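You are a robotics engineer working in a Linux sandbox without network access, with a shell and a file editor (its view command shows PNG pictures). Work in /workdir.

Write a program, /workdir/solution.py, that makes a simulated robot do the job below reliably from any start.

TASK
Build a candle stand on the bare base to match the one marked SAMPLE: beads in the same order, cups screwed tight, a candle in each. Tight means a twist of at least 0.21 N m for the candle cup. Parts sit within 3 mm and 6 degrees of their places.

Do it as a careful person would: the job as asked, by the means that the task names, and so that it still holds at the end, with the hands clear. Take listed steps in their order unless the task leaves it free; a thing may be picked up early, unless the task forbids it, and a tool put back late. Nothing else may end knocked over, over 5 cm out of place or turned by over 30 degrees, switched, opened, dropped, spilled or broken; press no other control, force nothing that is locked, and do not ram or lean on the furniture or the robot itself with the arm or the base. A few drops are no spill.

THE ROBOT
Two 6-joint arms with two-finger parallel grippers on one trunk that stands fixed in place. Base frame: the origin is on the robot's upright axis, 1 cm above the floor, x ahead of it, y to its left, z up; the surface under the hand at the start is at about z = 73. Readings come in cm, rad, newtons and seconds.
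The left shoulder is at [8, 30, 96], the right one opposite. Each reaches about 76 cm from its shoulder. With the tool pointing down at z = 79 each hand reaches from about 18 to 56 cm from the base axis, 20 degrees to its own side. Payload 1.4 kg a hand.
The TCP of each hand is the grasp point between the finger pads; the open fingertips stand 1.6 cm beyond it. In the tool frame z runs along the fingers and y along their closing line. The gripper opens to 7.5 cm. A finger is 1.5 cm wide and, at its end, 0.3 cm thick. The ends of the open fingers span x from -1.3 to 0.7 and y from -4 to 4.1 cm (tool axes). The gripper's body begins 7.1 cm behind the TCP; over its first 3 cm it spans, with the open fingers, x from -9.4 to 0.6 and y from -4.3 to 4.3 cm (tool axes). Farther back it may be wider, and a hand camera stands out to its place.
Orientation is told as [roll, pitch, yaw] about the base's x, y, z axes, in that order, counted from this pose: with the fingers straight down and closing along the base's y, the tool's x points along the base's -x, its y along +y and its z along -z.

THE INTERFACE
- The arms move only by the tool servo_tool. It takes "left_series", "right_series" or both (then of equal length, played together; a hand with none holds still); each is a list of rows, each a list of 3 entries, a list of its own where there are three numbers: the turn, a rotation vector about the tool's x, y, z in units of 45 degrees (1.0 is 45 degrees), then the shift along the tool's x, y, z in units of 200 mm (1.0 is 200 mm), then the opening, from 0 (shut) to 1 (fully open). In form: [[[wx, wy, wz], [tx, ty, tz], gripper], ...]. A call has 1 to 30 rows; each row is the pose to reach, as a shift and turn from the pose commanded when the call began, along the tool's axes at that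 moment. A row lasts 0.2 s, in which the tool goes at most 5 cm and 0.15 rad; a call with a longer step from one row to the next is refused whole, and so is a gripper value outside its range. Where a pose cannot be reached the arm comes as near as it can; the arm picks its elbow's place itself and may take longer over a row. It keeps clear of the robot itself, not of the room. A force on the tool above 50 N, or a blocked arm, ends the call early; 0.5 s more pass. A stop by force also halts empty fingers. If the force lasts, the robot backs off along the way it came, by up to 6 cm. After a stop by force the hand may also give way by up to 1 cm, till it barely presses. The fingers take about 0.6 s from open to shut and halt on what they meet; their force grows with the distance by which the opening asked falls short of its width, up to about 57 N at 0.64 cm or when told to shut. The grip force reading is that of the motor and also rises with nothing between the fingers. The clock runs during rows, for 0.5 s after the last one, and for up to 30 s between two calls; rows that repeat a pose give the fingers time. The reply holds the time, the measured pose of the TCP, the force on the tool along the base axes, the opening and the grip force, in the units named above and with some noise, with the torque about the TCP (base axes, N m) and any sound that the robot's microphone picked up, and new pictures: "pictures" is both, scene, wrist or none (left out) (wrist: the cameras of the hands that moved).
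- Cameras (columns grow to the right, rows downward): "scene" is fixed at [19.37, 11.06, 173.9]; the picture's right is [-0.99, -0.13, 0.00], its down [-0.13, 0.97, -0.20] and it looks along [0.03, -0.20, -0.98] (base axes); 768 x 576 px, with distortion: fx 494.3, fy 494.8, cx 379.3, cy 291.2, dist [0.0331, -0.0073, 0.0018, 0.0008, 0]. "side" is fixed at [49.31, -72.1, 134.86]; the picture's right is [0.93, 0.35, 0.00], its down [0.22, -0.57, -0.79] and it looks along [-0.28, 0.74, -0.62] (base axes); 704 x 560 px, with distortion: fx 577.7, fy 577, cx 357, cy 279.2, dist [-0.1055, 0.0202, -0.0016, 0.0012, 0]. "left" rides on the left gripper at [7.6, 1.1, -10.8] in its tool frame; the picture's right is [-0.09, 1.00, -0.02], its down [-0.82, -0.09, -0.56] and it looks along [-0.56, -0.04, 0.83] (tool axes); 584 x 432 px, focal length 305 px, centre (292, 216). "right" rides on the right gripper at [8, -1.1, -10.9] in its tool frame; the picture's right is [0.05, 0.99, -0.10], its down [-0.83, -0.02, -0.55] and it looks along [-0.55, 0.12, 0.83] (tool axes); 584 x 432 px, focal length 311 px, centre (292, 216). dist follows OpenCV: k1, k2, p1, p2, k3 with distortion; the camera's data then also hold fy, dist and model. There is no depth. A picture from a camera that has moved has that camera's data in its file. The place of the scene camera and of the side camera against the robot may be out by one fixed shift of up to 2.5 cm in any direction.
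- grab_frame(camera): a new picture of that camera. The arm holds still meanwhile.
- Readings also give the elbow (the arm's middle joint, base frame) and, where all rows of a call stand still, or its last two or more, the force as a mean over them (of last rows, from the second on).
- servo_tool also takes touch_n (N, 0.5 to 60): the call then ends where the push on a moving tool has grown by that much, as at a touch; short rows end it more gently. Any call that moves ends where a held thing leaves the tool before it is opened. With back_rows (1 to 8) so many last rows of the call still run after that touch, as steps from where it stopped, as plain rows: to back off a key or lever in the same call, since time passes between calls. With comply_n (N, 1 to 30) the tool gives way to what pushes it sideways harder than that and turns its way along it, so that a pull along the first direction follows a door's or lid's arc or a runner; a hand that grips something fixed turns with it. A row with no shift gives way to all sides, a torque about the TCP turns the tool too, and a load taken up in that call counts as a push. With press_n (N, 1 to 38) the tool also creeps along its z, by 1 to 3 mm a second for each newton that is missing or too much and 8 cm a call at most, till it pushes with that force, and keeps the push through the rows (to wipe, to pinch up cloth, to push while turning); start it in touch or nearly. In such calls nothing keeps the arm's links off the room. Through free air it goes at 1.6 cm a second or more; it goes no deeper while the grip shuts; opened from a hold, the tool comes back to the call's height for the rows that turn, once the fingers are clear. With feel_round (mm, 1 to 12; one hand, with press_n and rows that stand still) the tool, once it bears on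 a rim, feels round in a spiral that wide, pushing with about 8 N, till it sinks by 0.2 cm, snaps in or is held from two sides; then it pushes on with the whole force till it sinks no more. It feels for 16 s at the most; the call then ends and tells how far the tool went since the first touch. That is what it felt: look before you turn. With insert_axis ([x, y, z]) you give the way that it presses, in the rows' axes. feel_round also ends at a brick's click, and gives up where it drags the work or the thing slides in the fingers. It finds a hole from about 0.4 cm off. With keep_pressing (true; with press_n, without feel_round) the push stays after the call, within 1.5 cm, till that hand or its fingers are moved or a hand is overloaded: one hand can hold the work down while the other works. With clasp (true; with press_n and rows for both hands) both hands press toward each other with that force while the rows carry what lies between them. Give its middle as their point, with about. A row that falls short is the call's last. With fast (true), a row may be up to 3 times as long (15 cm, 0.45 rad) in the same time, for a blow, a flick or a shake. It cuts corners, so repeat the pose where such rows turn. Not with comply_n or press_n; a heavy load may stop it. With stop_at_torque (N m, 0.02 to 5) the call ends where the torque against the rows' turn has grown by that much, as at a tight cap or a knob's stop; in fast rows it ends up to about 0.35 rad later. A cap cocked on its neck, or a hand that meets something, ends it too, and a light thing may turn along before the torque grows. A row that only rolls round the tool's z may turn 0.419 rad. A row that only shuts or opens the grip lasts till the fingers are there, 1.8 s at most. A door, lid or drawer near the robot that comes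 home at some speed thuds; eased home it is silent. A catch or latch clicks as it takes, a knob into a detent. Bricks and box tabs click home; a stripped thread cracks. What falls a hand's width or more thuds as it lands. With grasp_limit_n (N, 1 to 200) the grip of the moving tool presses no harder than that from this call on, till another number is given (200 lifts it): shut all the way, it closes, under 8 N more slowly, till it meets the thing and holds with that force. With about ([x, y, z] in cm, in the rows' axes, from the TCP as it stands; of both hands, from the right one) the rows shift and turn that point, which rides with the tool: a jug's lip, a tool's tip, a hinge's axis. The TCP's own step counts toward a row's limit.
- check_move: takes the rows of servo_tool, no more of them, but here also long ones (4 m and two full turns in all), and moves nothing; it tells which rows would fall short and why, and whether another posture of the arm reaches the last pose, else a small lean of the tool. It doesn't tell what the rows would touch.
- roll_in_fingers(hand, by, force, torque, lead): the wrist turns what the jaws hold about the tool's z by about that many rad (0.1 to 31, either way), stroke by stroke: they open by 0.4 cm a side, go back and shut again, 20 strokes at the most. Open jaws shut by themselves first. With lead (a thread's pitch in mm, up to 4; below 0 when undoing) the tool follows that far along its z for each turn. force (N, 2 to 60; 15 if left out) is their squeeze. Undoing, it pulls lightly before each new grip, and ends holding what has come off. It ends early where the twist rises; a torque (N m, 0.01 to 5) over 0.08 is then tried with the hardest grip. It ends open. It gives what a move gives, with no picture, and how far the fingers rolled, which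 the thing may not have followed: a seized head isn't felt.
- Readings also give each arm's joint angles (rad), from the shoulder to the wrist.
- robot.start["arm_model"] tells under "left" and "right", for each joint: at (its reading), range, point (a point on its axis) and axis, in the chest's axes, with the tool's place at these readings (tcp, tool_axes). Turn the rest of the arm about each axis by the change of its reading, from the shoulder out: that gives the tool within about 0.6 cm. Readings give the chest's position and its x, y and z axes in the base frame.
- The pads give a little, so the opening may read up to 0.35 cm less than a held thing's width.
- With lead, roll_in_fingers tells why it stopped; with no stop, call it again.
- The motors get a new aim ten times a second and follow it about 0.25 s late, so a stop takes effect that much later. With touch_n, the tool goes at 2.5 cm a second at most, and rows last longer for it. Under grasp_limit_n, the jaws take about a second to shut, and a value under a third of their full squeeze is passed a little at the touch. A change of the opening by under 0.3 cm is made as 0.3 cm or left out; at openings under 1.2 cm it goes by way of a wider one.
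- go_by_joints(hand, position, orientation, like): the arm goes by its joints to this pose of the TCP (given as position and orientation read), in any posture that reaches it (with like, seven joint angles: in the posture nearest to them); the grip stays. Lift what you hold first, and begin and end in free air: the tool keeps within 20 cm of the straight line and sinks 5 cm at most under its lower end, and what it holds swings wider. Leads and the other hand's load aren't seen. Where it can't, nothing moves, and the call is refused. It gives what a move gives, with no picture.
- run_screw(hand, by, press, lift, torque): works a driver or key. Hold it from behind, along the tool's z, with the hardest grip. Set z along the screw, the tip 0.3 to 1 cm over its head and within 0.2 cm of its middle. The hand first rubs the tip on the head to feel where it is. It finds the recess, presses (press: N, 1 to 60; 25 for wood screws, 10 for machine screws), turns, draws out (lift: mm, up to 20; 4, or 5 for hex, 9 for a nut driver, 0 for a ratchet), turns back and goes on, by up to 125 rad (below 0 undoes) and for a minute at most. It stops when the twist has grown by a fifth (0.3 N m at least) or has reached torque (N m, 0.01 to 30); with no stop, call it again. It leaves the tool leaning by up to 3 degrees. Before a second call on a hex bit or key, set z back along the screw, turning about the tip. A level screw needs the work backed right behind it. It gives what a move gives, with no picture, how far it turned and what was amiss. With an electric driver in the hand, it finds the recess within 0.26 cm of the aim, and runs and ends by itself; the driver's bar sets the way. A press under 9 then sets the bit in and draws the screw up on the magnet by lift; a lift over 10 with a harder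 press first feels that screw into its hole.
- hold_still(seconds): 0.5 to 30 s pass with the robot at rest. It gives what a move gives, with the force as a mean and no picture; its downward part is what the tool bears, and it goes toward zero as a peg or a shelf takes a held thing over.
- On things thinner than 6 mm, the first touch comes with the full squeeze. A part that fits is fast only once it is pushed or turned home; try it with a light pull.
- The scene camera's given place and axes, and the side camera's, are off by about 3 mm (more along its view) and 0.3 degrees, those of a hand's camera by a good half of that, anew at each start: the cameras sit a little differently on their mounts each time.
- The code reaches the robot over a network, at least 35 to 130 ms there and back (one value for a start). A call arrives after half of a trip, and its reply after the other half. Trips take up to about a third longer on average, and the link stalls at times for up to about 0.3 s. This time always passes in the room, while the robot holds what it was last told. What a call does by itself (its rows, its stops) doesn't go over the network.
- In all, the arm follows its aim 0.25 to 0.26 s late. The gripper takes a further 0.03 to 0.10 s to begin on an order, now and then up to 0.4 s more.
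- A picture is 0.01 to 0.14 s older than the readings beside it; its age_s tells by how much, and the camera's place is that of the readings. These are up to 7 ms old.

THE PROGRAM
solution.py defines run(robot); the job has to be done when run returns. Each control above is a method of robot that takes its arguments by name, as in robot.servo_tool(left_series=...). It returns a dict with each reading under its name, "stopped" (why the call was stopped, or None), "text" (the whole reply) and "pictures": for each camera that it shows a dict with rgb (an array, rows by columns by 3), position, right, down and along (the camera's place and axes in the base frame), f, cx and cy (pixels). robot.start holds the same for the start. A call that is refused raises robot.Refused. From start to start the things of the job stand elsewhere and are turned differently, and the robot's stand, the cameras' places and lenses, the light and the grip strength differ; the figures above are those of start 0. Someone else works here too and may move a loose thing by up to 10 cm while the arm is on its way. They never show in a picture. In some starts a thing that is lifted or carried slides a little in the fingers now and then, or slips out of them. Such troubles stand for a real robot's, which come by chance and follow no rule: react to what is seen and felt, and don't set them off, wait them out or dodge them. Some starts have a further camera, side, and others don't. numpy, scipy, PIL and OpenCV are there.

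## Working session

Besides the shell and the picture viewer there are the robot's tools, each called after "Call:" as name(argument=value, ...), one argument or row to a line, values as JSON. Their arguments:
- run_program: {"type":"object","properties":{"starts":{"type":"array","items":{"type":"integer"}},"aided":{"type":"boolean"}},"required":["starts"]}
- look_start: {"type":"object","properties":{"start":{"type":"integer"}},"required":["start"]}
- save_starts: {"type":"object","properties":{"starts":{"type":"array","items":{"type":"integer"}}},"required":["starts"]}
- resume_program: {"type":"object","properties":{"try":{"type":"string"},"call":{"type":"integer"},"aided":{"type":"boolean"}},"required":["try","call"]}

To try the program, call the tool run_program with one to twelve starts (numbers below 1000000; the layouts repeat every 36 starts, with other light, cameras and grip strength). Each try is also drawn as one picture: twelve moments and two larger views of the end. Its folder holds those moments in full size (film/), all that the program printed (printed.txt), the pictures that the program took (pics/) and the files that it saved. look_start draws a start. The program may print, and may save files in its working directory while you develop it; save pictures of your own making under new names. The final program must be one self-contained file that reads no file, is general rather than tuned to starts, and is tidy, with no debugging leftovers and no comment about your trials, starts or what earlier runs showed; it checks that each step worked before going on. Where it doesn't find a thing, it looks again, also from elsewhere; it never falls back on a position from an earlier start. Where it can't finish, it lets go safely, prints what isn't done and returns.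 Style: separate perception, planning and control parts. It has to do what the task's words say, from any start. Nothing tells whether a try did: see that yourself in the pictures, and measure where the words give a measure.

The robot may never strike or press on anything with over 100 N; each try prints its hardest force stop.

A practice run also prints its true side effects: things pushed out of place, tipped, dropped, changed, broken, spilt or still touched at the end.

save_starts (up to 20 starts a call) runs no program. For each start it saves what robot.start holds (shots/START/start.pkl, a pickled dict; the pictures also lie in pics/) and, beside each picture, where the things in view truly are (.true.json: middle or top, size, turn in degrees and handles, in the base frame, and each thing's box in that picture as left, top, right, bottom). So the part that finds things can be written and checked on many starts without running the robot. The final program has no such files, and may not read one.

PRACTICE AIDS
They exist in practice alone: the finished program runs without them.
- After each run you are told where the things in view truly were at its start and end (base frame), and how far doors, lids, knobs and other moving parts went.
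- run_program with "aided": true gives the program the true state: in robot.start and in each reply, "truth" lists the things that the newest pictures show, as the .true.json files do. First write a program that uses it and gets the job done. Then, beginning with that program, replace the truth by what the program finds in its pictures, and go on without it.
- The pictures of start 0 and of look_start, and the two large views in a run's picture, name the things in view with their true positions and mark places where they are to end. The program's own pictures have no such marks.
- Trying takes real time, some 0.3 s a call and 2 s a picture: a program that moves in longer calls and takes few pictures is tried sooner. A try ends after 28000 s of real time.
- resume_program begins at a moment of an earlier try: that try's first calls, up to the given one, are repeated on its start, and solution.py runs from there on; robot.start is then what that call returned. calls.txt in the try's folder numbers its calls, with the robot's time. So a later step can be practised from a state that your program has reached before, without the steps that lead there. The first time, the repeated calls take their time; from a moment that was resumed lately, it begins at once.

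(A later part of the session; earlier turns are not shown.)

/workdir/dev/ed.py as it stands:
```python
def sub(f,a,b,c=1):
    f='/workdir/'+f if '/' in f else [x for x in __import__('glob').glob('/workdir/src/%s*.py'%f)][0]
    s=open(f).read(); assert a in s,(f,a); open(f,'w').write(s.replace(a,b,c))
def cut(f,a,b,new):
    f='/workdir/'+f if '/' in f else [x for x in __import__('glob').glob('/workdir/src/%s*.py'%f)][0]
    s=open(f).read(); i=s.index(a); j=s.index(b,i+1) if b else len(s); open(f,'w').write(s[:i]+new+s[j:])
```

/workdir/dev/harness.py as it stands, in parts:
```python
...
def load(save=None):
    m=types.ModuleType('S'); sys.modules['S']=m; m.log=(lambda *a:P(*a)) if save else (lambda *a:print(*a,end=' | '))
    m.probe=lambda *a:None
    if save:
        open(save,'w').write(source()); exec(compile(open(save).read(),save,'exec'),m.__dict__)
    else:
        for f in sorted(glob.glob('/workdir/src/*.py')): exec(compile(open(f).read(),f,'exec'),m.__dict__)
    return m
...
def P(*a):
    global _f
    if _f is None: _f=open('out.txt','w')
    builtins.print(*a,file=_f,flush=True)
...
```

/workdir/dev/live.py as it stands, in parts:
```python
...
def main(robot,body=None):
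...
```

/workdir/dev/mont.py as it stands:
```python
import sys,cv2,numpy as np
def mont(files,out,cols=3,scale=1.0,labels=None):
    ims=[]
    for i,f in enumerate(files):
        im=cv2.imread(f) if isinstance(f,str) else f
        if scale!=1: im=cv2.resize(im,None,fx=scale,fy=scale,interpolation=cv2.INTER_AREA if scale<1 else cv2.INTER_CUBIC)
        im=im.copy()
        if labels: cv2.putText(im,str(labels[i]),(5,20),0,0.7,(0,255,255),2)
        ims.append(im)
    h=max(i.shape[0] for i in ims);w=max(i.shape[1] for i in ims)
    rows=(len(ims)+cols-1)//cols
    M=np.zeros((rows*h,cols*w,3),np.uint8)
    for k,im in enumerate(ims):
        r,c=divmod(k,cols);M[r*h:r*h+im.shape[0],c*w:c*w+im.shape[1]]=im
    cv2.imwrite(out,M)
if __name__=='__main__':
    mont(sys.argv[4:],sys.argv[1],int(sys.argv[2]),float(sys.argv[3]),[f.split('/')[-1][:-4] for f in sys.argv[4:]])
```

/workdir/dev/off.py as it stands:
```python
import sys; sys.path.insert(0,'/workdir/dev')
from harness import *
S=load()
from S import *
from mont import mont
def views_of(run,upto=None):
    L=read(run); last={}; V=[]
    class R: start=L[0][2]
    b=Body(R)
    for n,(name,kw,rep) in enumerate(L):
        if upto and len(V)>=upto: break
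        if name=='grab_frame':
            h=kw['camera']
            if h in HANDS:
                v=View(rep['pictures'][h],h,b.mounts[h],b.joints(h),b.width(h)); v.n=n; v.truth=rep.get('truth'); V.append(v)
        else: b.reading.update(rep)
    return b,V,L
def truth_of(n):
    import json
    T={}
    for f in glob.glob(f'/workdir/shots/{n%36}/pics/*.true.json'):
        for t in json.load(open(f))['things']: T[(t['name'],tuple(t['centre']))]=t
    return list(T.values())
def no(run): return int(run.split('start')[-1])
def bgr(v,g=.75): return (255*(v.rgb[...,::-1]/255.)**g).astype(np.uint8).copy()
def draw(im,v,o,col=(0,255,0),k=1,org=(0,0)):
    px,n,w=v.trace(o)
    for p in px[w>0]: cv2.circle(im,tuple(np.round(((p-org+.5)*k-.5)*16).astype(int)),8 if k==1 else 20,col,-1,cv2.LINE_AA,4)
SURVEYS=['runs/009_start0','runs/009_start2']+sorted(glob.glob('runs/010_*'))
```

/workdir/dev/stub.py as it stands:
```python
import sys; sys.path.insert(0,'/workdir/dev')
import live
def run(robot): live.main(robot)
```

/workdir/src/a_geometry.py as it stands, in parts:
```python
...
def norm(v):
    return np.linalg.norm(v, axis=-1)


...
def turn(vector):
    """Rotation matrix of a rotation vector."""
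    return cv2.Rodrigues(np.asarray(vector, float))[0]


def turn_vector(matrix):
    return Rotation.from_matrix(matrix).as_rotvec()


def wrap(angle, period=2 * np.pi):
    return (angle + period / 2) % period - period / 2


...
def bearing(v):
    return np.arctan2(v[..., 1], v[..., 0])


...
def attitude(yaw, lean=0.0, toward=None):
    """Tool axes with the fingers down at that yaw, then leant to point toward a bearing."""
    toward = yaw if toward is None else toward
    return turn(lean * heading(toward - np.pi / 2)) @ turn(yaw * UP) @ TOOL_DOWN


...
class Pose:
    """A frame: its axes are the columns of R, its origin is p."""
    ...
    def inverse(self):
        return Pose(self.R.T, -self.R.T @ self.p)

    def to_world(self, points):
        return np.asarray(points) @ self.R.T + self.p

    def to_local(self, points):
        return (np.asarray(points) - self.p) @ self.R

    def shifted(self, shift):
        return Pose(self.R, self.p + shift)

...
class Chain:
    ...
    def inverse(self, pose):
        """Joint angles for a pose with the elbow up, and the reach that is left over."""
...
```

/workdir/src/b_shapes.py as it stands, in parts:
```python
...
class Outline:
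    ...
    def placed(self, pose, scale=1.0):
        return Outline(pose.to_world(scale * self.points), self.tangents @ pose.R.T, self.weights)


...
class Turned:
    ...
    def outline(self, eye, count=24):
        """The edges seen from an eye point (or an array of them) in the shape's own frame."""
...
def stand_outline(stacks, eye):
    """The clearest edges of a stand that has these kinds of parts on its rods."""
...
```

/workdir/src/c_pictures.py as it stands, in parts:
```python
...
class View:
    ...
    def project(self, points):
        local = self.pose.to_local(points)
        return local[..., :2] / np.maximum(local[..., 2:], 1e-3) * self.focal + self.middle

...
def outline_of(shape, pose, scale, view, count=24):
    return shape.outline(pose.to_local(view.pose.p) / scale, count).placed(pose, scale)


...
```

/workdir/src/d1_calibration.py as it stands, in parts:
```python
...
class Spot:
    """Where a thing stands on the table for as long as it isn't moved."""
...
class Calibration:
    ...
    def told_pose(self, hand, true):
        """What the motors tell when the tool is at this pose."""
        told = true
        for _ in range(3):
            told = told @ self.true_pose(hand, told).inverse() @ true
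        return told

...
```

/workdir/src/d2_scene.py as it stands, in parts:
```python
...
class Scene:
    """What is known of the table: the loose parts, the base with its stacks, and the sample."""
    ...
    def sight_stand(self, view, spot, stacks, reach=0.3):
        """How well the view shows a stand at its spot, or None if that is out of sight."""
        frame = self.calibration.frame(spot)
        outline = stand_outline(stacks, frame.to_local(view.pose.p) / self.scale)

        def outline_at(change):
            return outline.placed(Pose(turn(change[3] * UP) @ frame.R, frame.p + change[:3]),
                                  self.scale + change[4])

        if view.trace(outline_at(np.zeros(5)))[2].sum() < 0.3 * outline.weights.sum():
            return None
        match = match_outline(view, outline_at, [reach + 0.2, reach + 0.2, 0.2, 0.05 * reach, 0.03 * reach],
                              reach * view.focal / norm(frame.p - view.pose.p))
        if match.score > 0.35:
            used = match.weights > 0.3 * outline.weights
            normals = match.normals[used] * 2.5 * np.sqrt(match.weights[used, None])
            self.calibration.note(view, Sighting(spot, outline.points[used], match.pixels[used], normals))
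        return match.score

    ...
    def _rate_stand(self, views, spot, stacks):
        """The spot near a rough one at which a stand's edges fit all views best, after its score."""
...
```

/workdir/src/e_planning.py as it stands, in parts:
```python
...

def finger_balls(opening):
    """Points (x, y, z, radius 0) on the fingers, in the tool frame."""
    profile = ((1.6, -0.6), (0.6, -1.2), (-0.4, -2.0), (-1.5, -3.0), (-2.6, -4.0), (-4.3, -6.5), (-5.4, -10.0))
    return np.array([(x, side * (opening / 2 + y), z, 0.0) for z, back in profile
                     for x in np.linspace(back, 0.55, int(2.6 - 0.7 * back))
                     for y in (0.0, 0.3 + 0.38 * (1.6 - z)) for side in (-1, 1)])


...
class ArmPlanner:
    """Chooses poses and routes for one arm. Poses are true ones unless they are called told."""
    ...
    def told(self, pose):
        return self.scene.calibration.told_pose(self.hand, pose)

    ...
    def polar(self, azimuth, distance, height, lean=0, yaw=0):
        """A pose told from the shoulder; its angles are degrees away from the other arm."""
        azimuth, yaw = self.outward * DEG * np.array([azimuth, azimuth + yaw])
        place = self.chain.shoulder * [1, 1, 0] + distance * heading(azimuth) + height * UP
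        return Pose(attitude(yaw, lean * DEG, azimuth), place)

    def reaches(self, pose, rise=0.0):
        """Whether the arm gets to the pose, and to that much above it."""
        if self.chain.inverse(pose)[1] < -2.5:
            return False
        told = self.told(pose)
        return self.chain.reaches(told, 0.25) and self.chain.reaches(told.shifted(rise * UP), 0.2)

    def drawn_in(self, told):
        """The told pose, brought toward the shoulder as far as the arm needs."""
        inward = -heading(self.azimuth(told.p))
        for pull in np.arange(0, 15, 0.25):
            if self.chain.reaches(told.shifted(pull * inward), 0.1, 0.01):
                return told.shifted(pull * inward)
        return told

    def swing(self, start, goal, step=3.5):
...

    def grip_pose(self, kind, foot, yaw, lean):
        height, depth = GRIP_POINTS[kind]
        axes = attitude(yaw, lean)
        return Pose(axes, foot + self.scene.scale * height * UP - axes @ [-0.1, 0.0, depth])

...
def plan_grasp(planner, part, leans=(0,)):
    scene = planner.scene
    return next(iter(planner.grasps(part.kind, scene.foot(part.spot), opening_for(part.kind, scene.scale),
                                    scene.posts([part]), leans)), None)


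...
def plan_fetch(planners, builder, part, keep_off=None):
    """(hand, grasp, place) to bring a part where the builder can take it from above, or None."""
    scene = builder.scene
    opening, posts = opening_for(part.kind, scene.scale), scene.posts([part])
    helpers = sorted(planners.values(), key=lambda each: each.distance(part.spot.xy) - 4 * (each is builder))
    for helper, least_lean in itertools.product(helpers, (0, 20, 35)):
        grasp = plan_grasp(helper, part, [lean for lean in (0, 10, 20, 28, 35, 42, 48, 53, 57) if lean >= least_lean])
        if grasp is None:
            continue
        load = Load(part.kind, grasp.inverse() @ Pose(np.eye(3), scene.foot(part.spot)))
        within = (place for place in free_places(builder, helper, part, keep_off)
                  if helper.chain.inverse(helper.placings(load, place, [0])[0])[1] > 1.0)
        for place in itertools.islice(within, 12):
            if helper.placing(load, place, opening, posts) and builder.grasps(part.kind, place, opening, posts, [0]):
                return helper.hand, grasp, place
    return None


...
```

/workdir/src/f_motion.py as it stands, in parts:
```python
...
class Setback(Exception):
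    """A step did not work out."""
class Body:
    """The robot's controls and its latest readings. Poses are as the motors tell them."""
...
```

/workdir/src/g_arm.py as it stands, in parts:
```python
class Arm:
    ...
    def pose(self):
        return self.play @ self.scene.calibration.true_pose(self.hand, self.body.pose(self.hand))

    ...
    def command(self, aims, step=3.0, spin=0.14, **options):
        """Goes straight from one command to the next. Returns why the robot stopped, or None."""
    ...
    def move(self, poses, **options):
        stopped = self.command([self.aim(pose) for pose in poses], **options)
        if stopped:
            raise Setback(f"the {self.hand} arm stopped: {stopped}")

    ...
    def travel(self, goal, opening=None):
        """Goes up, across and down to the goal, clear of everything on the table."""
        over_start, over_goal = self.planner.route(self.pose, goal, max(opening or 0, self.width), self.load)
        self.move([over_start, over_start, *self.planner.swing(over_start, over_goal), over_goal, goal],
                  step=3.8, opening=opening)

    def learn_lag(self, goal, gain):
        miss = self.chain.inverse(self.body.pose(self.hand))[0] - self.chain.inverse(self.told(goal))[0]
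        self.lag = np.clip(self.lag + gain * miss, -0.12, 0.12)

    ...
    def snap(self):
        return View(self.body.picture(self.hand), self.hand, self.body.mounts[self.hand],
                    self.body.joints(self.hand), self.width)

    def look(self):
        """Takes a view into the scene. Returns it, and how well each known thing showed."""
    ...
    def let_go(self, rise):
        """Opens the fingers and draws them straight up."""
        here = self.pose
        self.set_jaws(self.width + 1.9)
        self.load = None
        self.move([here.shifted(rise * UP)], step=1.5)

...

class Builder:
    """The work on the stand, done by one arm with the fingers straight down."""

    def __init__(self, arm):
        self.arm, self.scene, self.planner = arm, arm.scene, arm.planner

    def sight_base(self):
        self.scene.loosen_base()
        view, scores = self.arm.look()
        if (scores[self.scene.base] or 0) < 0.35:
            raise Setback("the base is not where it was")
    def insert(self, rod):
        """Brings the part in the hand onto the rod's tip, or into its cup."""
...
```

```bash
cd /workdir && grep -A22 BASE runs/011_start41/out.txt | cut -c1-150 | head -19; grep -A32 BASE runs/011_start44/out.txt | cut -c1-150; python3 dev/mont.py view/a.png 3 1 $(ls runs/011_start41/pics/*.png | tail -4) $(ls runs/011_start44/pics/*.png | tail -2)
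```

```text
BASE left Spot(xy=array([62.31,  2.01]), yaw=np.float64(1.8431947143834668)) Spot(xy=array([42.8, 32.6]), yaw=np.float64(2.7158593403806317)) lean 42
   look #50 base 0.52 n 2 play [0.03 0.05 0.01] tb 73.42 sc 0.968
    settle [-0.01 -0.25  0.61] [ 0.19 -0.4  -0.05  0.15  0.25  0.26]
    settle [ 0.05 -0.23  0.35] [ 0.27 -0.45 -0.27  0.27  0.21  0.25]
    settle [ 0.02  0.04 -0.21] [ 0.26 -0.44 -0.   -0.07  0.25  0.23]
   look #54 base 0.49 n 1 play [-0.08 -0.15 -0.01] tb 73.39 sc 0.968
    settle [-0.02 -0.08  0.25] [ 0.28 -0.66  0.09 -0.08  0.17  0.3 ]
    settle [-0.08  0.17 -0.06] [ 0.25 -0.75  0.29 -0.07  0.25  0.33]
    settle [ 0.03 -0.07  0.04] [ 0.25 -0.68  0.1   0.04  0.17  0.23]
  width 0.47
    lift [-0.51  0.33 -0.13] [ 0.15  0.79  0.75 -0.18 -0.15 -0.09]
    lift [-0.65  0.39 -0.02] [ 0.08  2.18  1.12  0.37 -0.31 -0.22]
    lift [-0.95  0.43  0.09] [ 0.05  3.35  1.4   1.89 -0.56 -0.11]
   look #62 base None n 1 play [ 0. -0.  0.] tb 73.39 sc 0.968 can[ 68 -12] 0.00
    there [-1.06 -0.29  2.77] [ 0.38  1.59  1.83  4.72 -0.88 -0.3 ]
   look #64 base None n 2 play [-0.02 -0.07 -0.03] tb 73.47 sc 0.967 pea[56 37] 0.00
    down [-0.41  0.05 -0.28]
stand 0.00
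    base [-1.84 -1.23] -6.013076900994102
BASE left Spot(xy=array([46.31,  3.8 ]), yaw=np.float64(1.5121484100728695)) Spot(xy=array([42.8, 14.6]), yaw=np.float64(1.6866813352723025)) lean 0
   look #50 base 0.76 n 5 play [-0.01 -0.01  0.  ] tb 73.35 sc 0.969
    settle [-0.24  0.14 -0.29] [ 0.09  0.05  0.45 -0.04  0.18  0.16]
    settle [ 0.08 -0.11  0.07] [ 0.1   0.24 -0.03  0.15  0.17  0.26]
   look #53 base 0.72 n 4 play [-0.07 -0.05 -0.01] tb 73.15 sc 0.971
    settle [ 0.27 -0.18  0.01] [ 0.11  1.12 -1.84  0.83  0.2   0.18]
    settle [-0.23  0.13 -0.  ] [ 0.11  0.85 -1.26  0.74  0.15  0.12]
    settle [-0.18  0.01 -0.09] [ 0.2   0.38 -0.22  0.19  0.24  0.14]
  width 0.47
    lift [-0.05  0.05  0.19] [ 0.12  1.    2.36 -2.28 -0.06  0.03]
    lift [-0.1   0.04  0.81] [ 0.01  2.8   1.32 -2.12 -0.5   0.06]
    lift [-0.13  0.    1.58] [-0.02  4.23 -0.61 -0.99 -0.85  0.  ]
   look #61 base None n 4 play [-0.15 -0.04 -0.15] tb 73.29 sc 0.970
    there [-0.7   0.04  3.17] [ 0.34  2.55  0.87 -0.73 -0.74  0.31]
   look #63 base None n 4 play [-0.02 -0.04 -0.04] tb 73.60 sc 0.969
    down [ 0.23 -0.07  0.32]
stand 0.48
    base [0.34 0.07] 0.12134440363651196
   look #69 base 0.78 n 6 play [-0.03 -0.03  0.04] tb 73.49 sc 0.970
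ADD 0 crystal left [30.82 28.3 ] t 120
   look #71 base 0.49 n 4 play [-0.02 -0.04  0.01] tb 73.39 sc 0.970
    settle [ 0.28 -0.17  0.42] [ 0.38 -0.35 -0.15  0.26  0.22  0.36]
    settle [0.06 0.03 0.08] [ 0.36 -0.5  -0.08  0.2   0.28  0.49]
   look #74 base None n 2 play [ 0.02 -0.01  0.02] tb 73.32 sc 0.971
  width 2.57 of 2.71
   look #76 base None n 1 play [ 0.03 -0.02  0.01] tb 73.31 sc 0.971
  held [-0.01  0.05  1.93] 0.56
   look #78 base 0.72 n 3 play [0.04 0.04 0.04] tb 73.30 sc 0.971
    settle [ 0.16  0.09 -0.02] [ 0.16 -0.19 -0.6   0.49  0.12  0.32]
    settle [ 0.04 -0.1   0.11] [ 0.22 -0.31 -0.54  0.38  0.16  0.23]
    settle [ 0.06 -0.01 -0.04] [ 0.24 -0.17 -0.76  0.48  0.22  0.21]
   look #82 base None n 2 play [ 0.   -0.06  0.07] tb 73.28 sc 0.971
Traceback (most recent call last):
```

View /workdir/view/a.png

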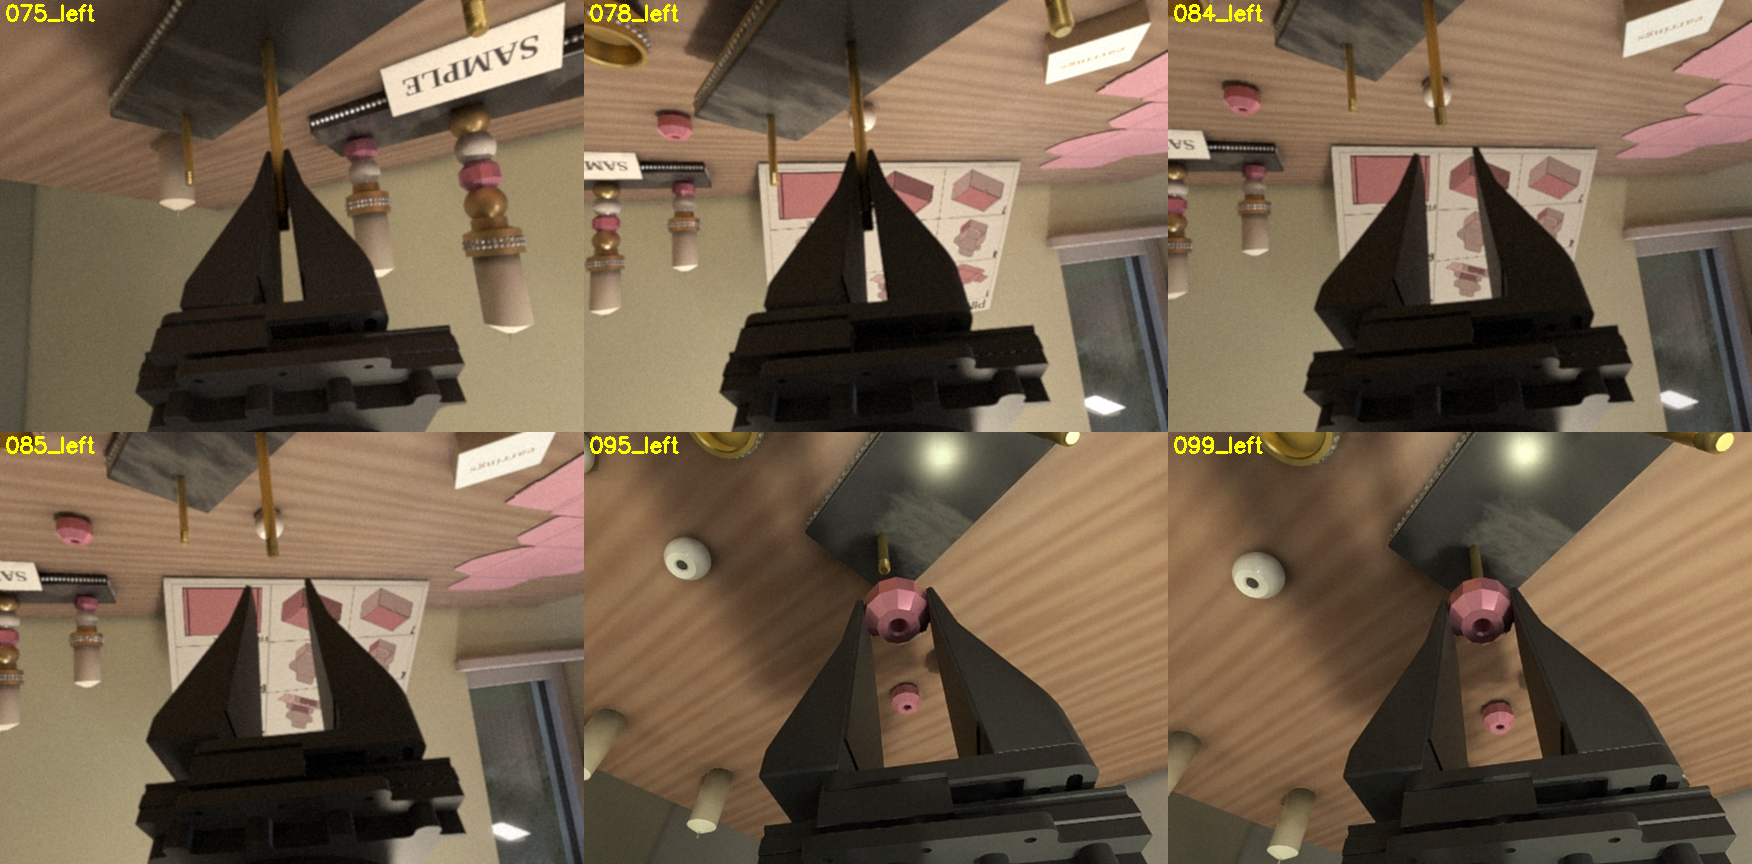

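```bash
cd /workdir && cat > solution.py <<'E'
import sys; sys.path.insert(0,'/workdir/dev')
import live,re
from live import *
def body(r):
    b=Body(r); out=[]
    for h,sg in(('right',-1),('left',1)):
      for y in (42,30,18,5,-8):
        for z in (75,79,84,89,93):
            row=[]
            for yaw in (-90,0,90):
                xs=np.r_[30,np.arange(28,13.6,-.5)]
                P_=[Pose(attitude(np.array(yaw*DEG)),np.array([x,sg*y,z])) for x in xs]
                P_=[p for p in P_ if b.chains[h].reaches(p,.2)]
                if not P_: row.append('-'); continue
                st=[b.command[h].inverse()@p for p in P_]
                rows=[[(turn_vector(s.R)/(45*DEG)).tolist(),(s.p/20).tolist(),1] for s in st]
                try: t=r._r.check_move(**{h+'_series':rows})['text']
                except Exception as e: t=str(e)
                m=re.search(r'row (\d+): ([^;]*)',t)
                if m: p=P_[int(m.group(1))-1]; row.append('%.1f %s'%(p.p[0],m.group(2)[-10:])); out.append((h,p,m.group(2),b.mounts[h]))
                else: row.append('ok%.1f'%P_[-1].p[0]); out.append((h,P_[-1],'ok',b.mounts[h]))
            P(h,y,z,row)
    P(t); pickle.dump(out,open('body.pkl','wb'))
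def run(robot): live.main(robot,body)
E
cat > dev/ov.py <<'E'
from off import *
def loadviews(run):
    b,V,L=views_of(run); byn={v.n:v for v in V}; f=open(run+'/views.pkl','rb'); out={}
    while True:
        try: d=pickle.load(f)
        except Exception: break
        v=byn[d['n']]; v.pose,v.true_tool,v.d=d['pose'],d['true_tool'],d; out[d['n']]=v
    return out,L
def overlay(v,box=None,k=3):
    d=v.d; im=bgr(v,.6)
    if box is None:
        c=v.project(v.true_tool.to_world([0,0,2.5])).astype(int); box=(c[0]-100,max(c[1]-130,0),200,200)
    x,y,w,h=box; im=cv2.resize(im[y:y+h,x:x+w],None,fx=k,fy=k,interpolation=cv2.INTER_CUBIC)
    if d['base']:
        fr=Pose(turn(d['base'].yaw*UP),np.r_[d['base'].xy,d['table']])
        draw(im,v,stand_outline(d['stacks'],fr.to_local(v.pose.p)/d['scale']).placed(fr,d['scale']),(0,255,0),k,(x,y))
    for p in d['parts']: draw(im,v,outline_of(p.shape,Pose(np.eye(3),np.r_[p.spot.xy,d['table']]),d['scale'],v),(255,255,0),k,(x,y))
    if d['load'] and d['load'].kind!='base': draw(im,v,outline_of(SHAPES[d['load'].kind],v.true_tool@d['load'].pose,d['scale'],v),(255,0,0),k,(x,y))
    return im
if __name__=='__main__':
    ims=[];lab=[];full=sys.argv[1]=='full'
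    for a in sys.argv[2:]:
        r,ns=a.split(':'); V,L=loadviews('runs/'+r)
        for n in ns.split(','):
            v=V[int(n)] if int(n)>0 else list(V.values())[int(n)]
            ims.append(overlay(v,(0,0,584,432),1) if full else overlay(v)); lab.append('%s %d'%(r[9:],v.n))
    mont(ims,'view/a.png',min(3,len(ims)),1,lab)
E
python3 dev/ov.py z 011_start44:76,78,82
```

```text
(no output)
```

Call:
run_program(
  starts=[0],
  aided=true,
)

```text
start 0: the program ran to its end; ended at 21 s after 130 calls; force stops 0; side effects: none; picture: runs/012_start0/film.png
truly, at the start (base frame, cm): bare stand base middle [33.8, -7.1, 78.6], turned -99.0 degrees; crystal bead middle [47.8, 12.1, 74.1], turned -46.0 degrees; pearl bead middle [23.2, 0.3, 74.1], turned -117.0 degrees; wax candle middle [18.6, -22.3, 76.4], turned -17.0 degrees; metal bead middle [35.8, 9.3, 74.1], turned 10.0 degrees; pearl bead middle [25.8, 12.9, 74.1], turned -120.0 degrees; crystal bead middle [22.9, -34.9, 74.1], turned -149.0 degrees; metal bead middle [53.8, -0.8, 74.1], turned 74.0 degrees; wax candle middle [24.7, -16.2, 76.4], turned -149.0 degrees; crystal bead middle [31.3, 11.8, 74.1], turned -114.0 degrees; pearl bead middle [35.1, 27.7, 74.1], turned -128.0 degrees; wax candle middle [48.6, -19.7, 76.4], turned -65.0 degrees; candle cup middle [37.0, -34.3, 74.4], turned 68.0 degrees; candle cup middle [56.3, 5.2, 74.4], turned 112.0 degrees; candle cup middle [39.5, 16.5, 74.4], turned -111.0 degrees; earring box middle [45.7, 44.2, 73.9], turned -86.0 degrees
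truly, at the end (base frame, cm): bare stand base middle [33.8, -7.1, 78.6], turned -99.0 degrees; crystal bead middle [47.8, 12.1, 74.1], turned -46.0 degrees; pearl bead middle [23.2, 0.3, 74.1], turned -117.0 degrees; wax candle middle [18.6, -22.3, 76.4], turned -17.0 degrees; metal bead middle [35.8, 9.3, 74.1], turned 10.0 degrees; pearl bead middle [25.8, 12.9, 74.1], turned -120.0 degrees; crystal bead middle [22.9, -34.9, 74.1], turned -149.0 degrees; metal bead middle [53.8, -0.8, 74.1], turned 74.0 degrees; wax candle middle [24.7, -16.2, 76.4], turned -149.0 degrees; crystal bead middle [31.3, 11.8, 74.1], turned -114.0 degrees; pearl bead middle [35.1, 27.7, 74.1], turned -128.0 degrees; wax candle middle [48.6, -19.7, 76.4], turned -65.0 degrees; candle cup middle [37.0, -34.3, 74.4], turned 68.0 degrees; candle cup middle [56.3, 5.2, 74.4], turned 112.0 degrees; candle cup middle [39.5, 16.5, 74.4], turned -111.0 degrees; earring box middle [45.7, 44.2, 73.9], turned -86.0 degrees
```

```bash
cd /workdir && head -25 runs/012_start0/out.txt; tail -3 runs/012_start0/out.txt | cut -c1-300
```

```text
right 42 75 ["22.0 bot's body", "25.0 bot's body", "22.0 bot's body"]
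right 42 79 ["22.0 bot's body", "16.5 bot's body", "22.0 bot's body"]
right 42 84 ["20.5 bot's body", "16.5 bot's body", 'ok22.0']
right 42 89 ['ok14.0', 'ok14.0', 'ok22.0']
right 42 93 ['ok14.0', 'ok14.0', 'ok22.0']
right 30 75 ["22.0 bot's body", "25.0 bot's body", "22.0 bot's body"]
right 30 79 ["22.0 bot's body", "20.0 bot's body", "22.0 bot's body"]
right 30 84 ["20.5 bot's body", "22.5 bot's body", "20.5 bot's body"]
right 30 89 ["18.5 bot's body", "21.5 bot's body", "18.5 bot's body"]
right 30 93 ["18.0 bot's body", "17.5 bot's body", "17.5 bot's body"]
right 18 75 ["22.0 bot's body", "25.0 bot's body", "22.0 bot's body"]
right 18 79 ["22.0 bot's body", "16.5 bot's body", "22.0 bot's body"]
right 18 84 ['ok22.0', "16.5 bot's body", "20.5 bot's body"]
right 18 89 ['ok22.0', 'ok14.0', 'ok14.0']
right 18 93 ['ok22.0', 'ok14.0', 'ok14.0']
right 5 75 ['-', "25.0 bot's body", "22.0 bot's body"]
right 5 79 ['-', "16.5 bot's body", "22.0 bot's body"]
right 5 84 ['-', "16.5 bot's body", "20.5 bot's body"]
right 5 89 ['-', 'ok14.0', 'ok14.0']
right 5 93 ['-', 'ok14.0', 'ok14.0']
right -8 75 ['-', "25.0 bot's body", "22.0 bot's body"]
right -8 79 ['-', "16.5 bot's body", "22.0 bot's body"]
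right -8 84 ['-', "16.5 bot's body", "20.5 bot's body"]
right -8 89 ['-', 'ok14.0', 'ok14.0']
right -8 93 ['-', 'ok14.0', 'ok14.0']
left -8 93 ['ok14.0', 'ok14.0', '-']
every row is in reach
END calls 0 t 0 real 23
```

View /workdir/view/a.png

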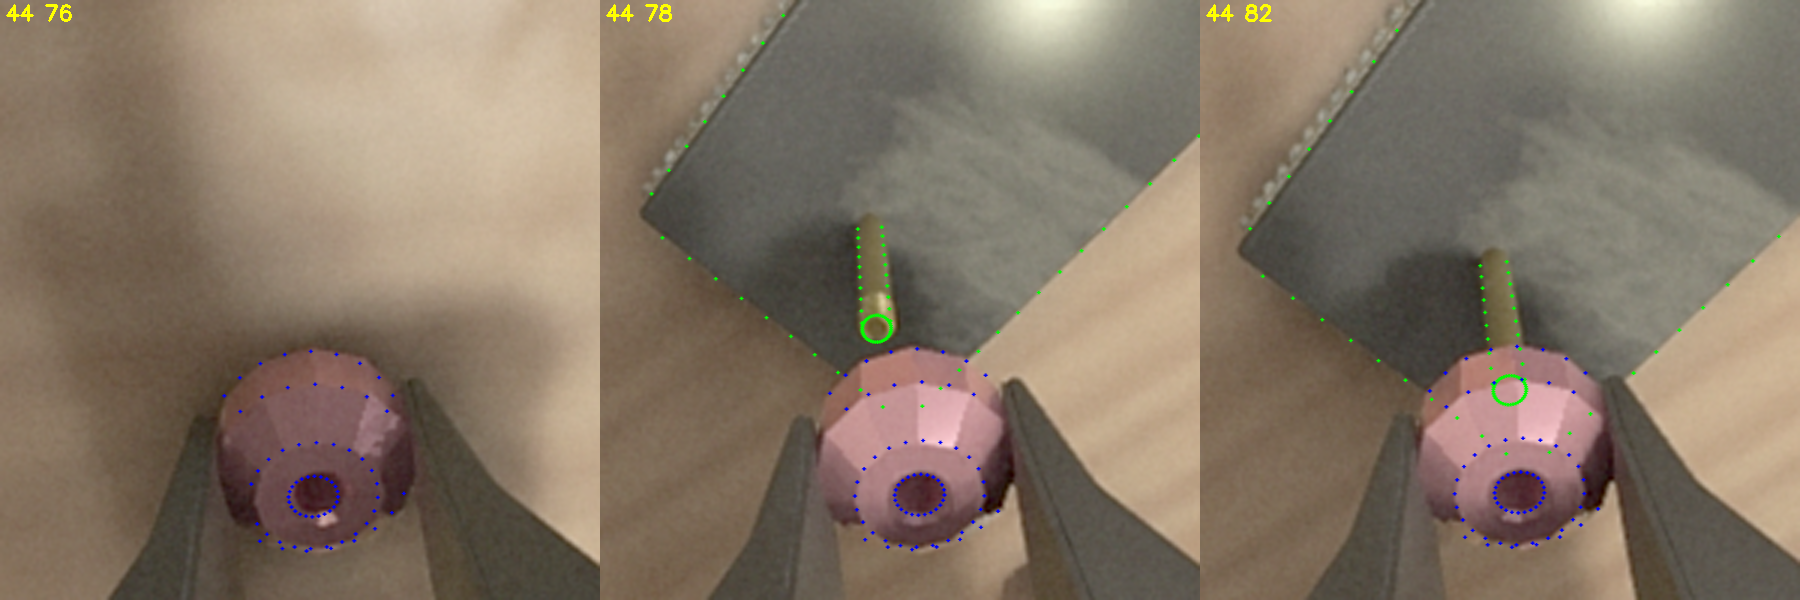

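```bash
cd /workdir && python3 - <<'E'
import sys; sys.path.insert(0,'/workdir/dev')
from ed import *
sub('e_','''        told = self.told(pose)
        return self.chain.reaches(told, 0.25) and self.chain.reaches(told.shifted(rise * UP), 0.2)
''','''        told = self.told(pose)
        return (self.chain.reaches(told, 0.25) and self.chain.reaches(told.shifted(rise * UP), 0.2)
                and self.gap_to_trunk(told) > 0.8)

    def gap_to_trunk(self, told):
        """How far the hand stays from the arm's own foot and from the shelf that it stands on."""
        balls = np.vstack([self.body, finger_balls(6.0)])
        points = told.to_world(balls[:, :3]) - self.chain.shoulder
        shelf = np.maximum(points[:, 0] - 8.6, points[:, 2] + 8.7)
        return np.min(np.minimum(shelf, norm(points[:, :2]) - 5.5) - balls[:, 3])
''')
sub('e_','def finger_balls(opening):','@functools.lru_cache(maxsize=8)\ndef finger_balls(opening):')
sub('e_','''    def grip_pose(''','''    def outlook(self, point, height=20.0):
        """A pose from which the camera has a point of the table well in view."""
        azimuth = self.azimuth(point)
        for lean, short in ((0, 5), (0, 9), (10, 12), (18, 16), (18, 22), (18, 30)):
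            distance = max(self.distance(point) - short, 20)
            pose = self.polar(self.outward * azimuth / DEG, distance, self.scene.table + height, lean)
            if self.reaches(pose, rise=1.0):
                break
        return pose

    def grip_pose(''')
sub('e_','''    for helper, least_lean in itertools.product(helpers, (0, 20, 35)):
        grasp = plan_grasp(helper, part, [lean for lean in (0, 10, 20, 28, 35, 42, 48, 53, 57) if lean >= least_lean])
''','''    leans = (0, 10, -12, -25, 20, 28, 35, 42, 48, 53, 57)
    for helper, first in itertools.product(helpers, (0, 4, 6)):
        grasp = plan_grasp(helper, part, leans[first:])
''')
sub('d2','.sum() < 0.3 * outline.weights.sum():','.sum() < 0.6:')
cut('g_','        for _ in range(3):\n            self.move([start.shifted','\n\nclass Builder','''        for _ in range(7):
            self.move([start.shifted(2 * UP)], step=1.0)
            self.learn_lag(start.shifted(2 * UP), 0.9)
            log('    lift', self.pose.p - start.p, self.lag / DEG)  #DBG
            if self.pose.p[2] > start.p[2] + 1.2:
                break
        self.travel(end.shifted(2.5 * UP))
        self.learn_lag(end.shifted(2.5 * UP), 0.9)
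        log('    there', self.pose.p - end.p, self.lag / DEG)  #DBG
        self.move([end], step=0.5)
        self.lag = unloaded
        self.move([end], step=0.5)
        log('    down', self.pose.p - end.p)  #DBG
        frame = self.pose @ self.load.pose
        self.let_go(5.5)
        scene.base = Spot(frame.p[:2], bearing(frame.R[:, 0]))
        self.travel(self.planner.outlook(site.xy), FULL_OPENING)
        view = self.snap()
        scene.calibration.aim(view)
        scene.base = scene._rate_stand([view], scene.base, scene.stacks)[1]
        log('    base', scene.base.xy - site.xy, wrap(scene.base.yaw - site.yaw) / DEG)  #DBG
        if (self.look()[1][scene.base] or 0) < 0.35:
            raise Setback("the base doesn't stand where it was put")
''')
E
cp dev/stub.py solution.py; python3 - <<'E'
import sys; sys.path.insert(0,'/workdir/dev')
from off import *
b,V,L=views_of('runs/012_start0'); sc=Scene(b.chains,74.)
o=pickle.load(open('runs/012_start0/body.pkl','rb'))
g=np.array([ArmPlanner(h,sc,m).gap_to_trunk(p) for h,p,t,m in o]); bad=np.array(['body' in x[2] for x in o])
print(np.sort(g[bad])[::6],g[bad].max(),np.sort(g[~bad])[:5])
E
```

```text
[-4.25  0.08  1.07  1.35  1.37  1.37  1.44  1.44  1.46  1.46  1.46  1.84  1.86  1.87  1.93] 1.9259501170855138 [-0.28 -0.28  0.03  0.03  1.91]
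```

Call:
run_program(
  starts=[0,41,44],
  aided=true,
)

```text
start 0: the program ran to its end; ended at 94 s after 51 calls; force stops 0; side effects: none; picture: runs/013_start0/film.png
truly, at the start (base frame, cm): bare stand base middle [33.8, -7.1, 78.6], turned -99.0 degrees; crystal bead middle [47.8, 12.1, 74.1], turned -46.0 degrees; pearl bead middle [23.2, 0.3, 74.1], turned -117.0 degrees; wax candle middle [18.6, -22.3, 76.4], turned -17.0 degrees; metal bead middle [35.8, 9.3, 74.1], turned 10.0 degrees; pearl bead middle [25.8, 12.9, 74.1], turned -120.0 degrees; crystal bead middle [22.9, -34.9, 74.1], turned -149.0 degrees; metal bead middle [53.8, -0.8, 74.1], turned 74.0 degrees; wax candle middle [24.7, -16.2, 76.4], turned -149.0 degrees; crystal bead middle [31.3, 11.8, 74.1], turned -114.0 degrees; pearl bead middle [35.1, 27.7, 74.1], turned -128.0 degrees; wax candle middle [48.6, -19.7, 76.4], turned -65.0 degrees; candle cup middle [37.0, -34.3, 74.4], turned 68.0 degrees; candle cup middle [56.3, 5.2, 74.4], turned 112.0 degrees; candle cup middle [39.5, 16.5, 74.4], turned -111.0 degrees; earring box middle [45.7, 44.2, 73.9], turned -86.0 degrees
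truly, at the end (base frame, cm): bare stand base middle [33.8, -7.1, 78.6], turned -99.0 degrees; crystal bead middle [47.8, 12.1, 74.1], turned -46.0 degrees; pearl bead middle [23.2, 0.3, 74.1], turned -117.0 degrees; wax candle middle [18.6, -22.3, 76.4], turned -17.0 degrees; metal bead middle [35.8, 9.3, 74.1], turned 10.0 degrees; pearl bead middle [25.8, 12.9, 74.1], turned -120.0 degrees; crystal bead middle [22.9, -34.9, 74.1], turned -149.0 degrees; metal bead middle [53.8, -0.8, 74.1], turned 74.0 degrees; wax candle middle [24.7, -16.2, 76.4], turned -149.0 degrees; crystal bead middle [31.3, 11.8, 74.1], turned -114.0 degrees; pearl bead middle [35.1, 27.7, 74.1], turned -128.0 degrees; wax candle middle [48.6, -19.7, 76.4], turned -65.0 degrees; candle cup middle [37.0, -34.3, 74.4], turned 68.0 degrees; candle cup middle [56.3, 5.2, 74.4], turned 112.0 degrees; candle cup middle [39.5, 16.5, 74.4], turned -111.0 degrees; earring box middle [45.7, 44.2, 73.9], turned -86.0 degrees

start 41: the program ran to its end; ended at 518 s after 309 calls; force stops 0; side effects: the hand isn't clear of cs cup0; picture: runs/013_start41/film.png
truly, at the start (base frame, cm): bare stand base middle [61.9, 1.3, 78.6], turned -75.0 degrees; crystal bead middle [59.6, 20.6, 74.4], turned -150.0 degrees; pearl bead middle [35.0, -8.3, 74.4], turned -19.0 degrees; wax candle middle [39.9, -14.5, 76.5], turned 5.0 degrees; metal bead middle [35.2, 25.2, 74.4], turned 180.0 degrees; pearl bead middle [55.9, 36.8, 74.4], turned -34.0 degrees; crystal bead middle [50.1, -19.2, 74.4], turned 153.0 degrees; metal bead middle [39.6, -29.8, 74.4], turned -78.0 degrees; wax candle middle [67.7, -12.2, 76.5], turned -97.0 degrees; crystal bead middle [47.5, -13.7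, 74.4], turned -11.0 degrees; pearl bead middle [33.0, 18.8, 74.4], turned 152.0 degrees; wax candle middle [42.9, -0.3, 76.5], turned 33.0 degrees; candle cup middle [34.1, 6.6, 74.6], turned -102.0 degrees; candle cup middle [47.1, 20.4, 74.6], turned -102.0 degrees; candle cup middle [43.9, 14.7, 74.6], turned -1.0 degrees; earring box middle [43.3, 50.4, 74.2], turned -46.0 degrees
truly, at the end (base frame, cm): bare stand base middle [42.7, 32.7, 78.6], turned -22.0 degrees; crystal bead middle [50.3, 29.6, 76.0], turned 11.0 degrees; pearl bead middle [35.2, 35.8, 78.1], turned 92.0 degrees; wax candle middle [39.9, -14.5, 76.5], turned 5.0 degrees; metal bead middle [42.7, 32.7, 76.0], turned -165.0 degrees; pearl bead middle [42.7, 32.7, 78.1], turned 24.0 degrees; crystal bead middle [42.7, 32.7, 80.1], turned -7.0 degrees; metal bead middle [42.7, 32.8, 82.1], turned 137.0 degrees; wax candle middle [67.7, -12.2, 76.5], turned -97.0 degrees; crystal bead middle [35.2, 35.8, 76.0], turned -138.0 degrees; pearl bead middle [50.3, 29.6, 78.1], turned 175.0 degrees; wax candle middle [42.9, -0.3, 76.5], turned 33.0 degrees; candle cup middle [50.3, 29.6, 80.5], turned 17.0 degrees; candle cup middle [47.1, 20.4, 74.6], turned -102.0 degrees; candle cup middle [43.9, 14.7, 74.6], turned -1.0 degrees; earring box middle [43.3, 50.4, 74.2], turned -46.0 degrees

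start 44: the program ran to its end; ended at 152 s after 90 calls; force stops 0; side effects: none; picture: runs/013_start44/film.png
truly, at the start (base frame, cm): bare stand base middle [46.8, 3.4, 78.3], turned 86.0 degrees; crystal bead middle [63.1, 33.6, 74.0], turned 157.0 degrees; pearl bead middle [29.4, -3.3, 74.0], turned -88.0 degrees; wax candle middle [40.2, -25.3, 76.2], turned 107.0 degrees; metal bead middle [30.9, 38.7, 74.0], turned 22.0 degrees; pearl bead middle [37.2, -4.3, 74.0], turned 14.0 degrees; crystal bead middle [57.1, -2.5, 74.0], turned 53.0 degrees; metal bead middle [56.3, 22.0, 74.0], turned -152.0 degrees; wax candle middle [56.0, 3.4, 76.2], turned 135.0 degrees; crystal bead middle [31.6, 28.1, 74.0], turned -102.0 degrees; pearl bead middle [32.0, 16.2, 74.0], turned -96.0 degrees; wax candle middle [52.7, -26.4, 76.2], turned -166.0 degrees; candle cup middle [60.5, -11.0, 74.3], turned 16.0 degrees; candle cup middle [34.7, 4.5, 74.3], turned 109.0 degrees; candle cup middle [52.9, 28.5, 74.3], turned -101.0 degrees
truly, at the end (base frame, cm): bare stand base middle [43.4, 14.3, 78.3], turned 96.0 degrees; crystal bead middle [63.1, 33.6, 74.0], turned 157.0 degrees; pearl bead middle [29.4, -3.3, 74.0], turned -88.0 degrees; wax candle middle [40.2, -25.3, 76.2], turned 107.0 degrees; metal bead middle [30.9, 38.7, 74.0], turned 22.0 degrees; pearl bead middle [37.2, -4.3, 74.0], turned 14.0 degrees; crystal bead middle [57.1, -2.5, 74.0], turned 53.0 degrees; metal bead middle [56.3, 22.0, 74.0], turned -152.0 degrees; wax candle middle [56.0, 3.4, 76.2], turned 135.0 degrees; crystal bead middle [44.3, 6.1, 75.7], turned -131.0 degrees; pearl bead middle [36.6, 12.3, 74.0], turned -99.0 degrees; wax candle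 middle [52.7, -26.4, 76.2], turned -166.0 degrees; candle cup middle [60.5, -11.0, 74.3], turned 16.0 degrees; candle cup middle [34.7, 4.5, 74.3], turned 109.0 degrees; candle cup middle [52.9, 28.5, 74.3], turned -101.0 degrees; earring box middle [43.8, 49.6, 73.8], turned -44.0 degrees
```

```bash
cd /workdir && for d in runs/013_*; do echo == $d; wc -l $d/out.txt; grep -e peck -e END -e Error -e Setback -e TEXT -e lowered $d/out.txt | cut -c1-170 | tail -45; done
```

```text
== runs/013_start0
29 runs/013_start0/out.txt
  #51 TEXT ["right hand out of reach, approached as far as the arm can: row 11 (row 11: the arm would meet the robot's body; short by 0.6 cm and 0.0 rad)"]
    raise Setback(f"the {self.hand} arm stopped: {stopped}")
S.Setback: the right arm stopped: the arm fell short
END calls 51 t 94 real 82
== runs/013_start41
259 runs/013_start41/out.txt
  peck crystal [0.04 0.06 0.81] [0.05 0.05 0.81]
  lowered [0.06 0.09 0.03]
  peck pearl [0.03 0.04 0.81] [0.08 0.04 0.67]
  lowered [-0.08  0.04  0.16]
  peck crystal [-0.05 -0.01  0.75] [-0.06 -0.06  0.74]
  lowered [-0.03  0.02  0.05]
  peck pearl [-0.09  0.    0.76] [-0.06 -0.03  0.76]
  lowered [ 0.    0.02 -0.  ]
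  peck metal [ 0.07 -0.    0.94] [-0.06 -0.01  1.  ]
  lowered [-0.02 -0.02 -0.02]
  peck pearl [0.05 0.01 0.89] [0.02 0.   0.88]
  lowered [-0.04  0.04 -0.1 ]
  peck crystal [0.03 0.02 1.  ] [0.05 0.01 1.  ]
  lowered [-0.08  0.06  0.05]
  peck metal [ 0.11 -0.04  0.86] [0.14 0.   0.86]
  lowered [-0.09  0.04  0.03]
  peck cup [0.05 0.07 0.43] [-0.01 -0.01  0.43]
  #300 TEXT ['stopped in row 13 (left hand): the torque grew by the amount asked; the commanded pose is now the measured one']
    raise Setback("the base is not where it was")
S.Setback: the base is not where it was
END calls 309 t 518 real 461
== runs/013_start44
62 runs/013_start44/out.txt
  peck crystal [-0.02  0.04  0.97] [-0.01  0.07  0.99]
  lowered [ 0.11 -0.02  0.04]
    raise Setback(f"the {part.kind} is not where it was")
S.Setback: the pearl is not where it was
END calls 90 t 152 real 127
```

```bash
cd /workdir && grep -A60 'peck cup' runs/013_start41/out.txt | grep -v -e '^ *File' -e '~~' | cut -c1-190 | head -48; echo; grep 'look #' runs/013_start41/out.txt | awk '{print $4}' | tr '\n' ' '; grep 'look #' runs/013_start41/out.txt | grep -o '#[0-9]* \|sc [0-9.]* .*' | grep -B1 sc | tr '\n' ' ' | cut -c1-1500; grep -c settle runs/013_start41/out.txt; grep -e held -e width runs/013_start41/out.txt | paste - - ; python3 dev/ov.py z 013_start41:-9,-5,-1
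```

```text
  peck cup [0.05 0.07 0.43] [-0.01 -0.01  0.43]
  screw -0.2524952929781712 100 -100 0.332497804203598
  #300 TEXT ['stopped in row 13 (left hand): the torque grew by the amount asked; the commanded pose is now the measured one']
   stroke stopped in row 13 (left hand): the torque grew by the amount asked; the commanded pose is now the measured one -80 [-0.03 -0.15  0.36] [-3.6, 0.1, -1.8] [0.12, 0.15, -0.09] 3.51
   look #303 base 0.39 n 1 play [-0.01 -0.   -0.04] tb 73.23 sc 0.969
   back 100 [-0.03 -0.02 -0.09] [4.2, 0.0, -1.0] [0.04, 0.0, -0.03] 5.11
   stroke None -100 [ 0.24  0.15 -0.19] [5.5, -0.7, 0.5] [-0.09, -0.19, 0.09] 3.5
   look #309 base 0.28 n 1 play [ 0.   -0.   -0.02] tb 73.26 sc 0.969
Traceback (most recent call last):
S.Setback: the base is not where it was

END calls 309 t 518 real 461

0.47 0.50 0.47 0.63 None None None None None 0.85 None None 0.50 0.58 0.65 0.43 0.53 0.58 0.60 0.41 0.45 0.55 0.40 None None None 0.79 0.84 None None None 0.48 0.51 0.55 0.45 None None None 0.46 0.49 0.55 0.45 0.50 0.77 0.73 0.55 0.60 0.58 0.43 0.42 0.40 0.38 0.39 0.44 0.48 0.49 0.48 0.44 None None None None None None None None 0.43 0.46 0.51 0.42 None None None None None None None None None 0.44 0.47 0.57 0.42 None None None 0.54 0.57 0.57 0.39 0.28 #189  sc 0.965 cup[47 21] 0.29 
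56
  width 0.47	  width 2.58 of 2.70
  held [-0.4   0.04  1.8 ] 0.65	  width 2.56 of 2.69
  held [-0.27  0.03  1.82] 0.47	  width 2.58 of 2.69
  held [-0.21  0.01  1.81] 0.54	  width 2.59 of 2.70
  held [-0.06  0.02  1.75] 0.65	  width 2.55 of 2.70
  held [-0.08  0.04  1.85] 0.60	  width 2.59 of 2.70
  held [-0.22  0.03  1.8 ] 0.61	  width 2.57 of 2.69
  held [-0.16 -0.02  1.84] 0.50	  width 2.55 of 2.69
  held [-0.16 -0.02  1.71] 0.57	  width 2.56 of 2.69
  held [-0.22  0.01  1.78] 0.63	  width 2.55 of 2.69
  held [-0.11  0.03  1.73] 0.62	  width 2.54 of 2.70
  held [-0.01  0.05  1.84] 0.67	  width 2.56 of 2.70
  held [-0.15  0.03  1.75] 0.54	  width 3.53 of 3.63
  held [-0.24  0.06  2.18] 0.35	
```

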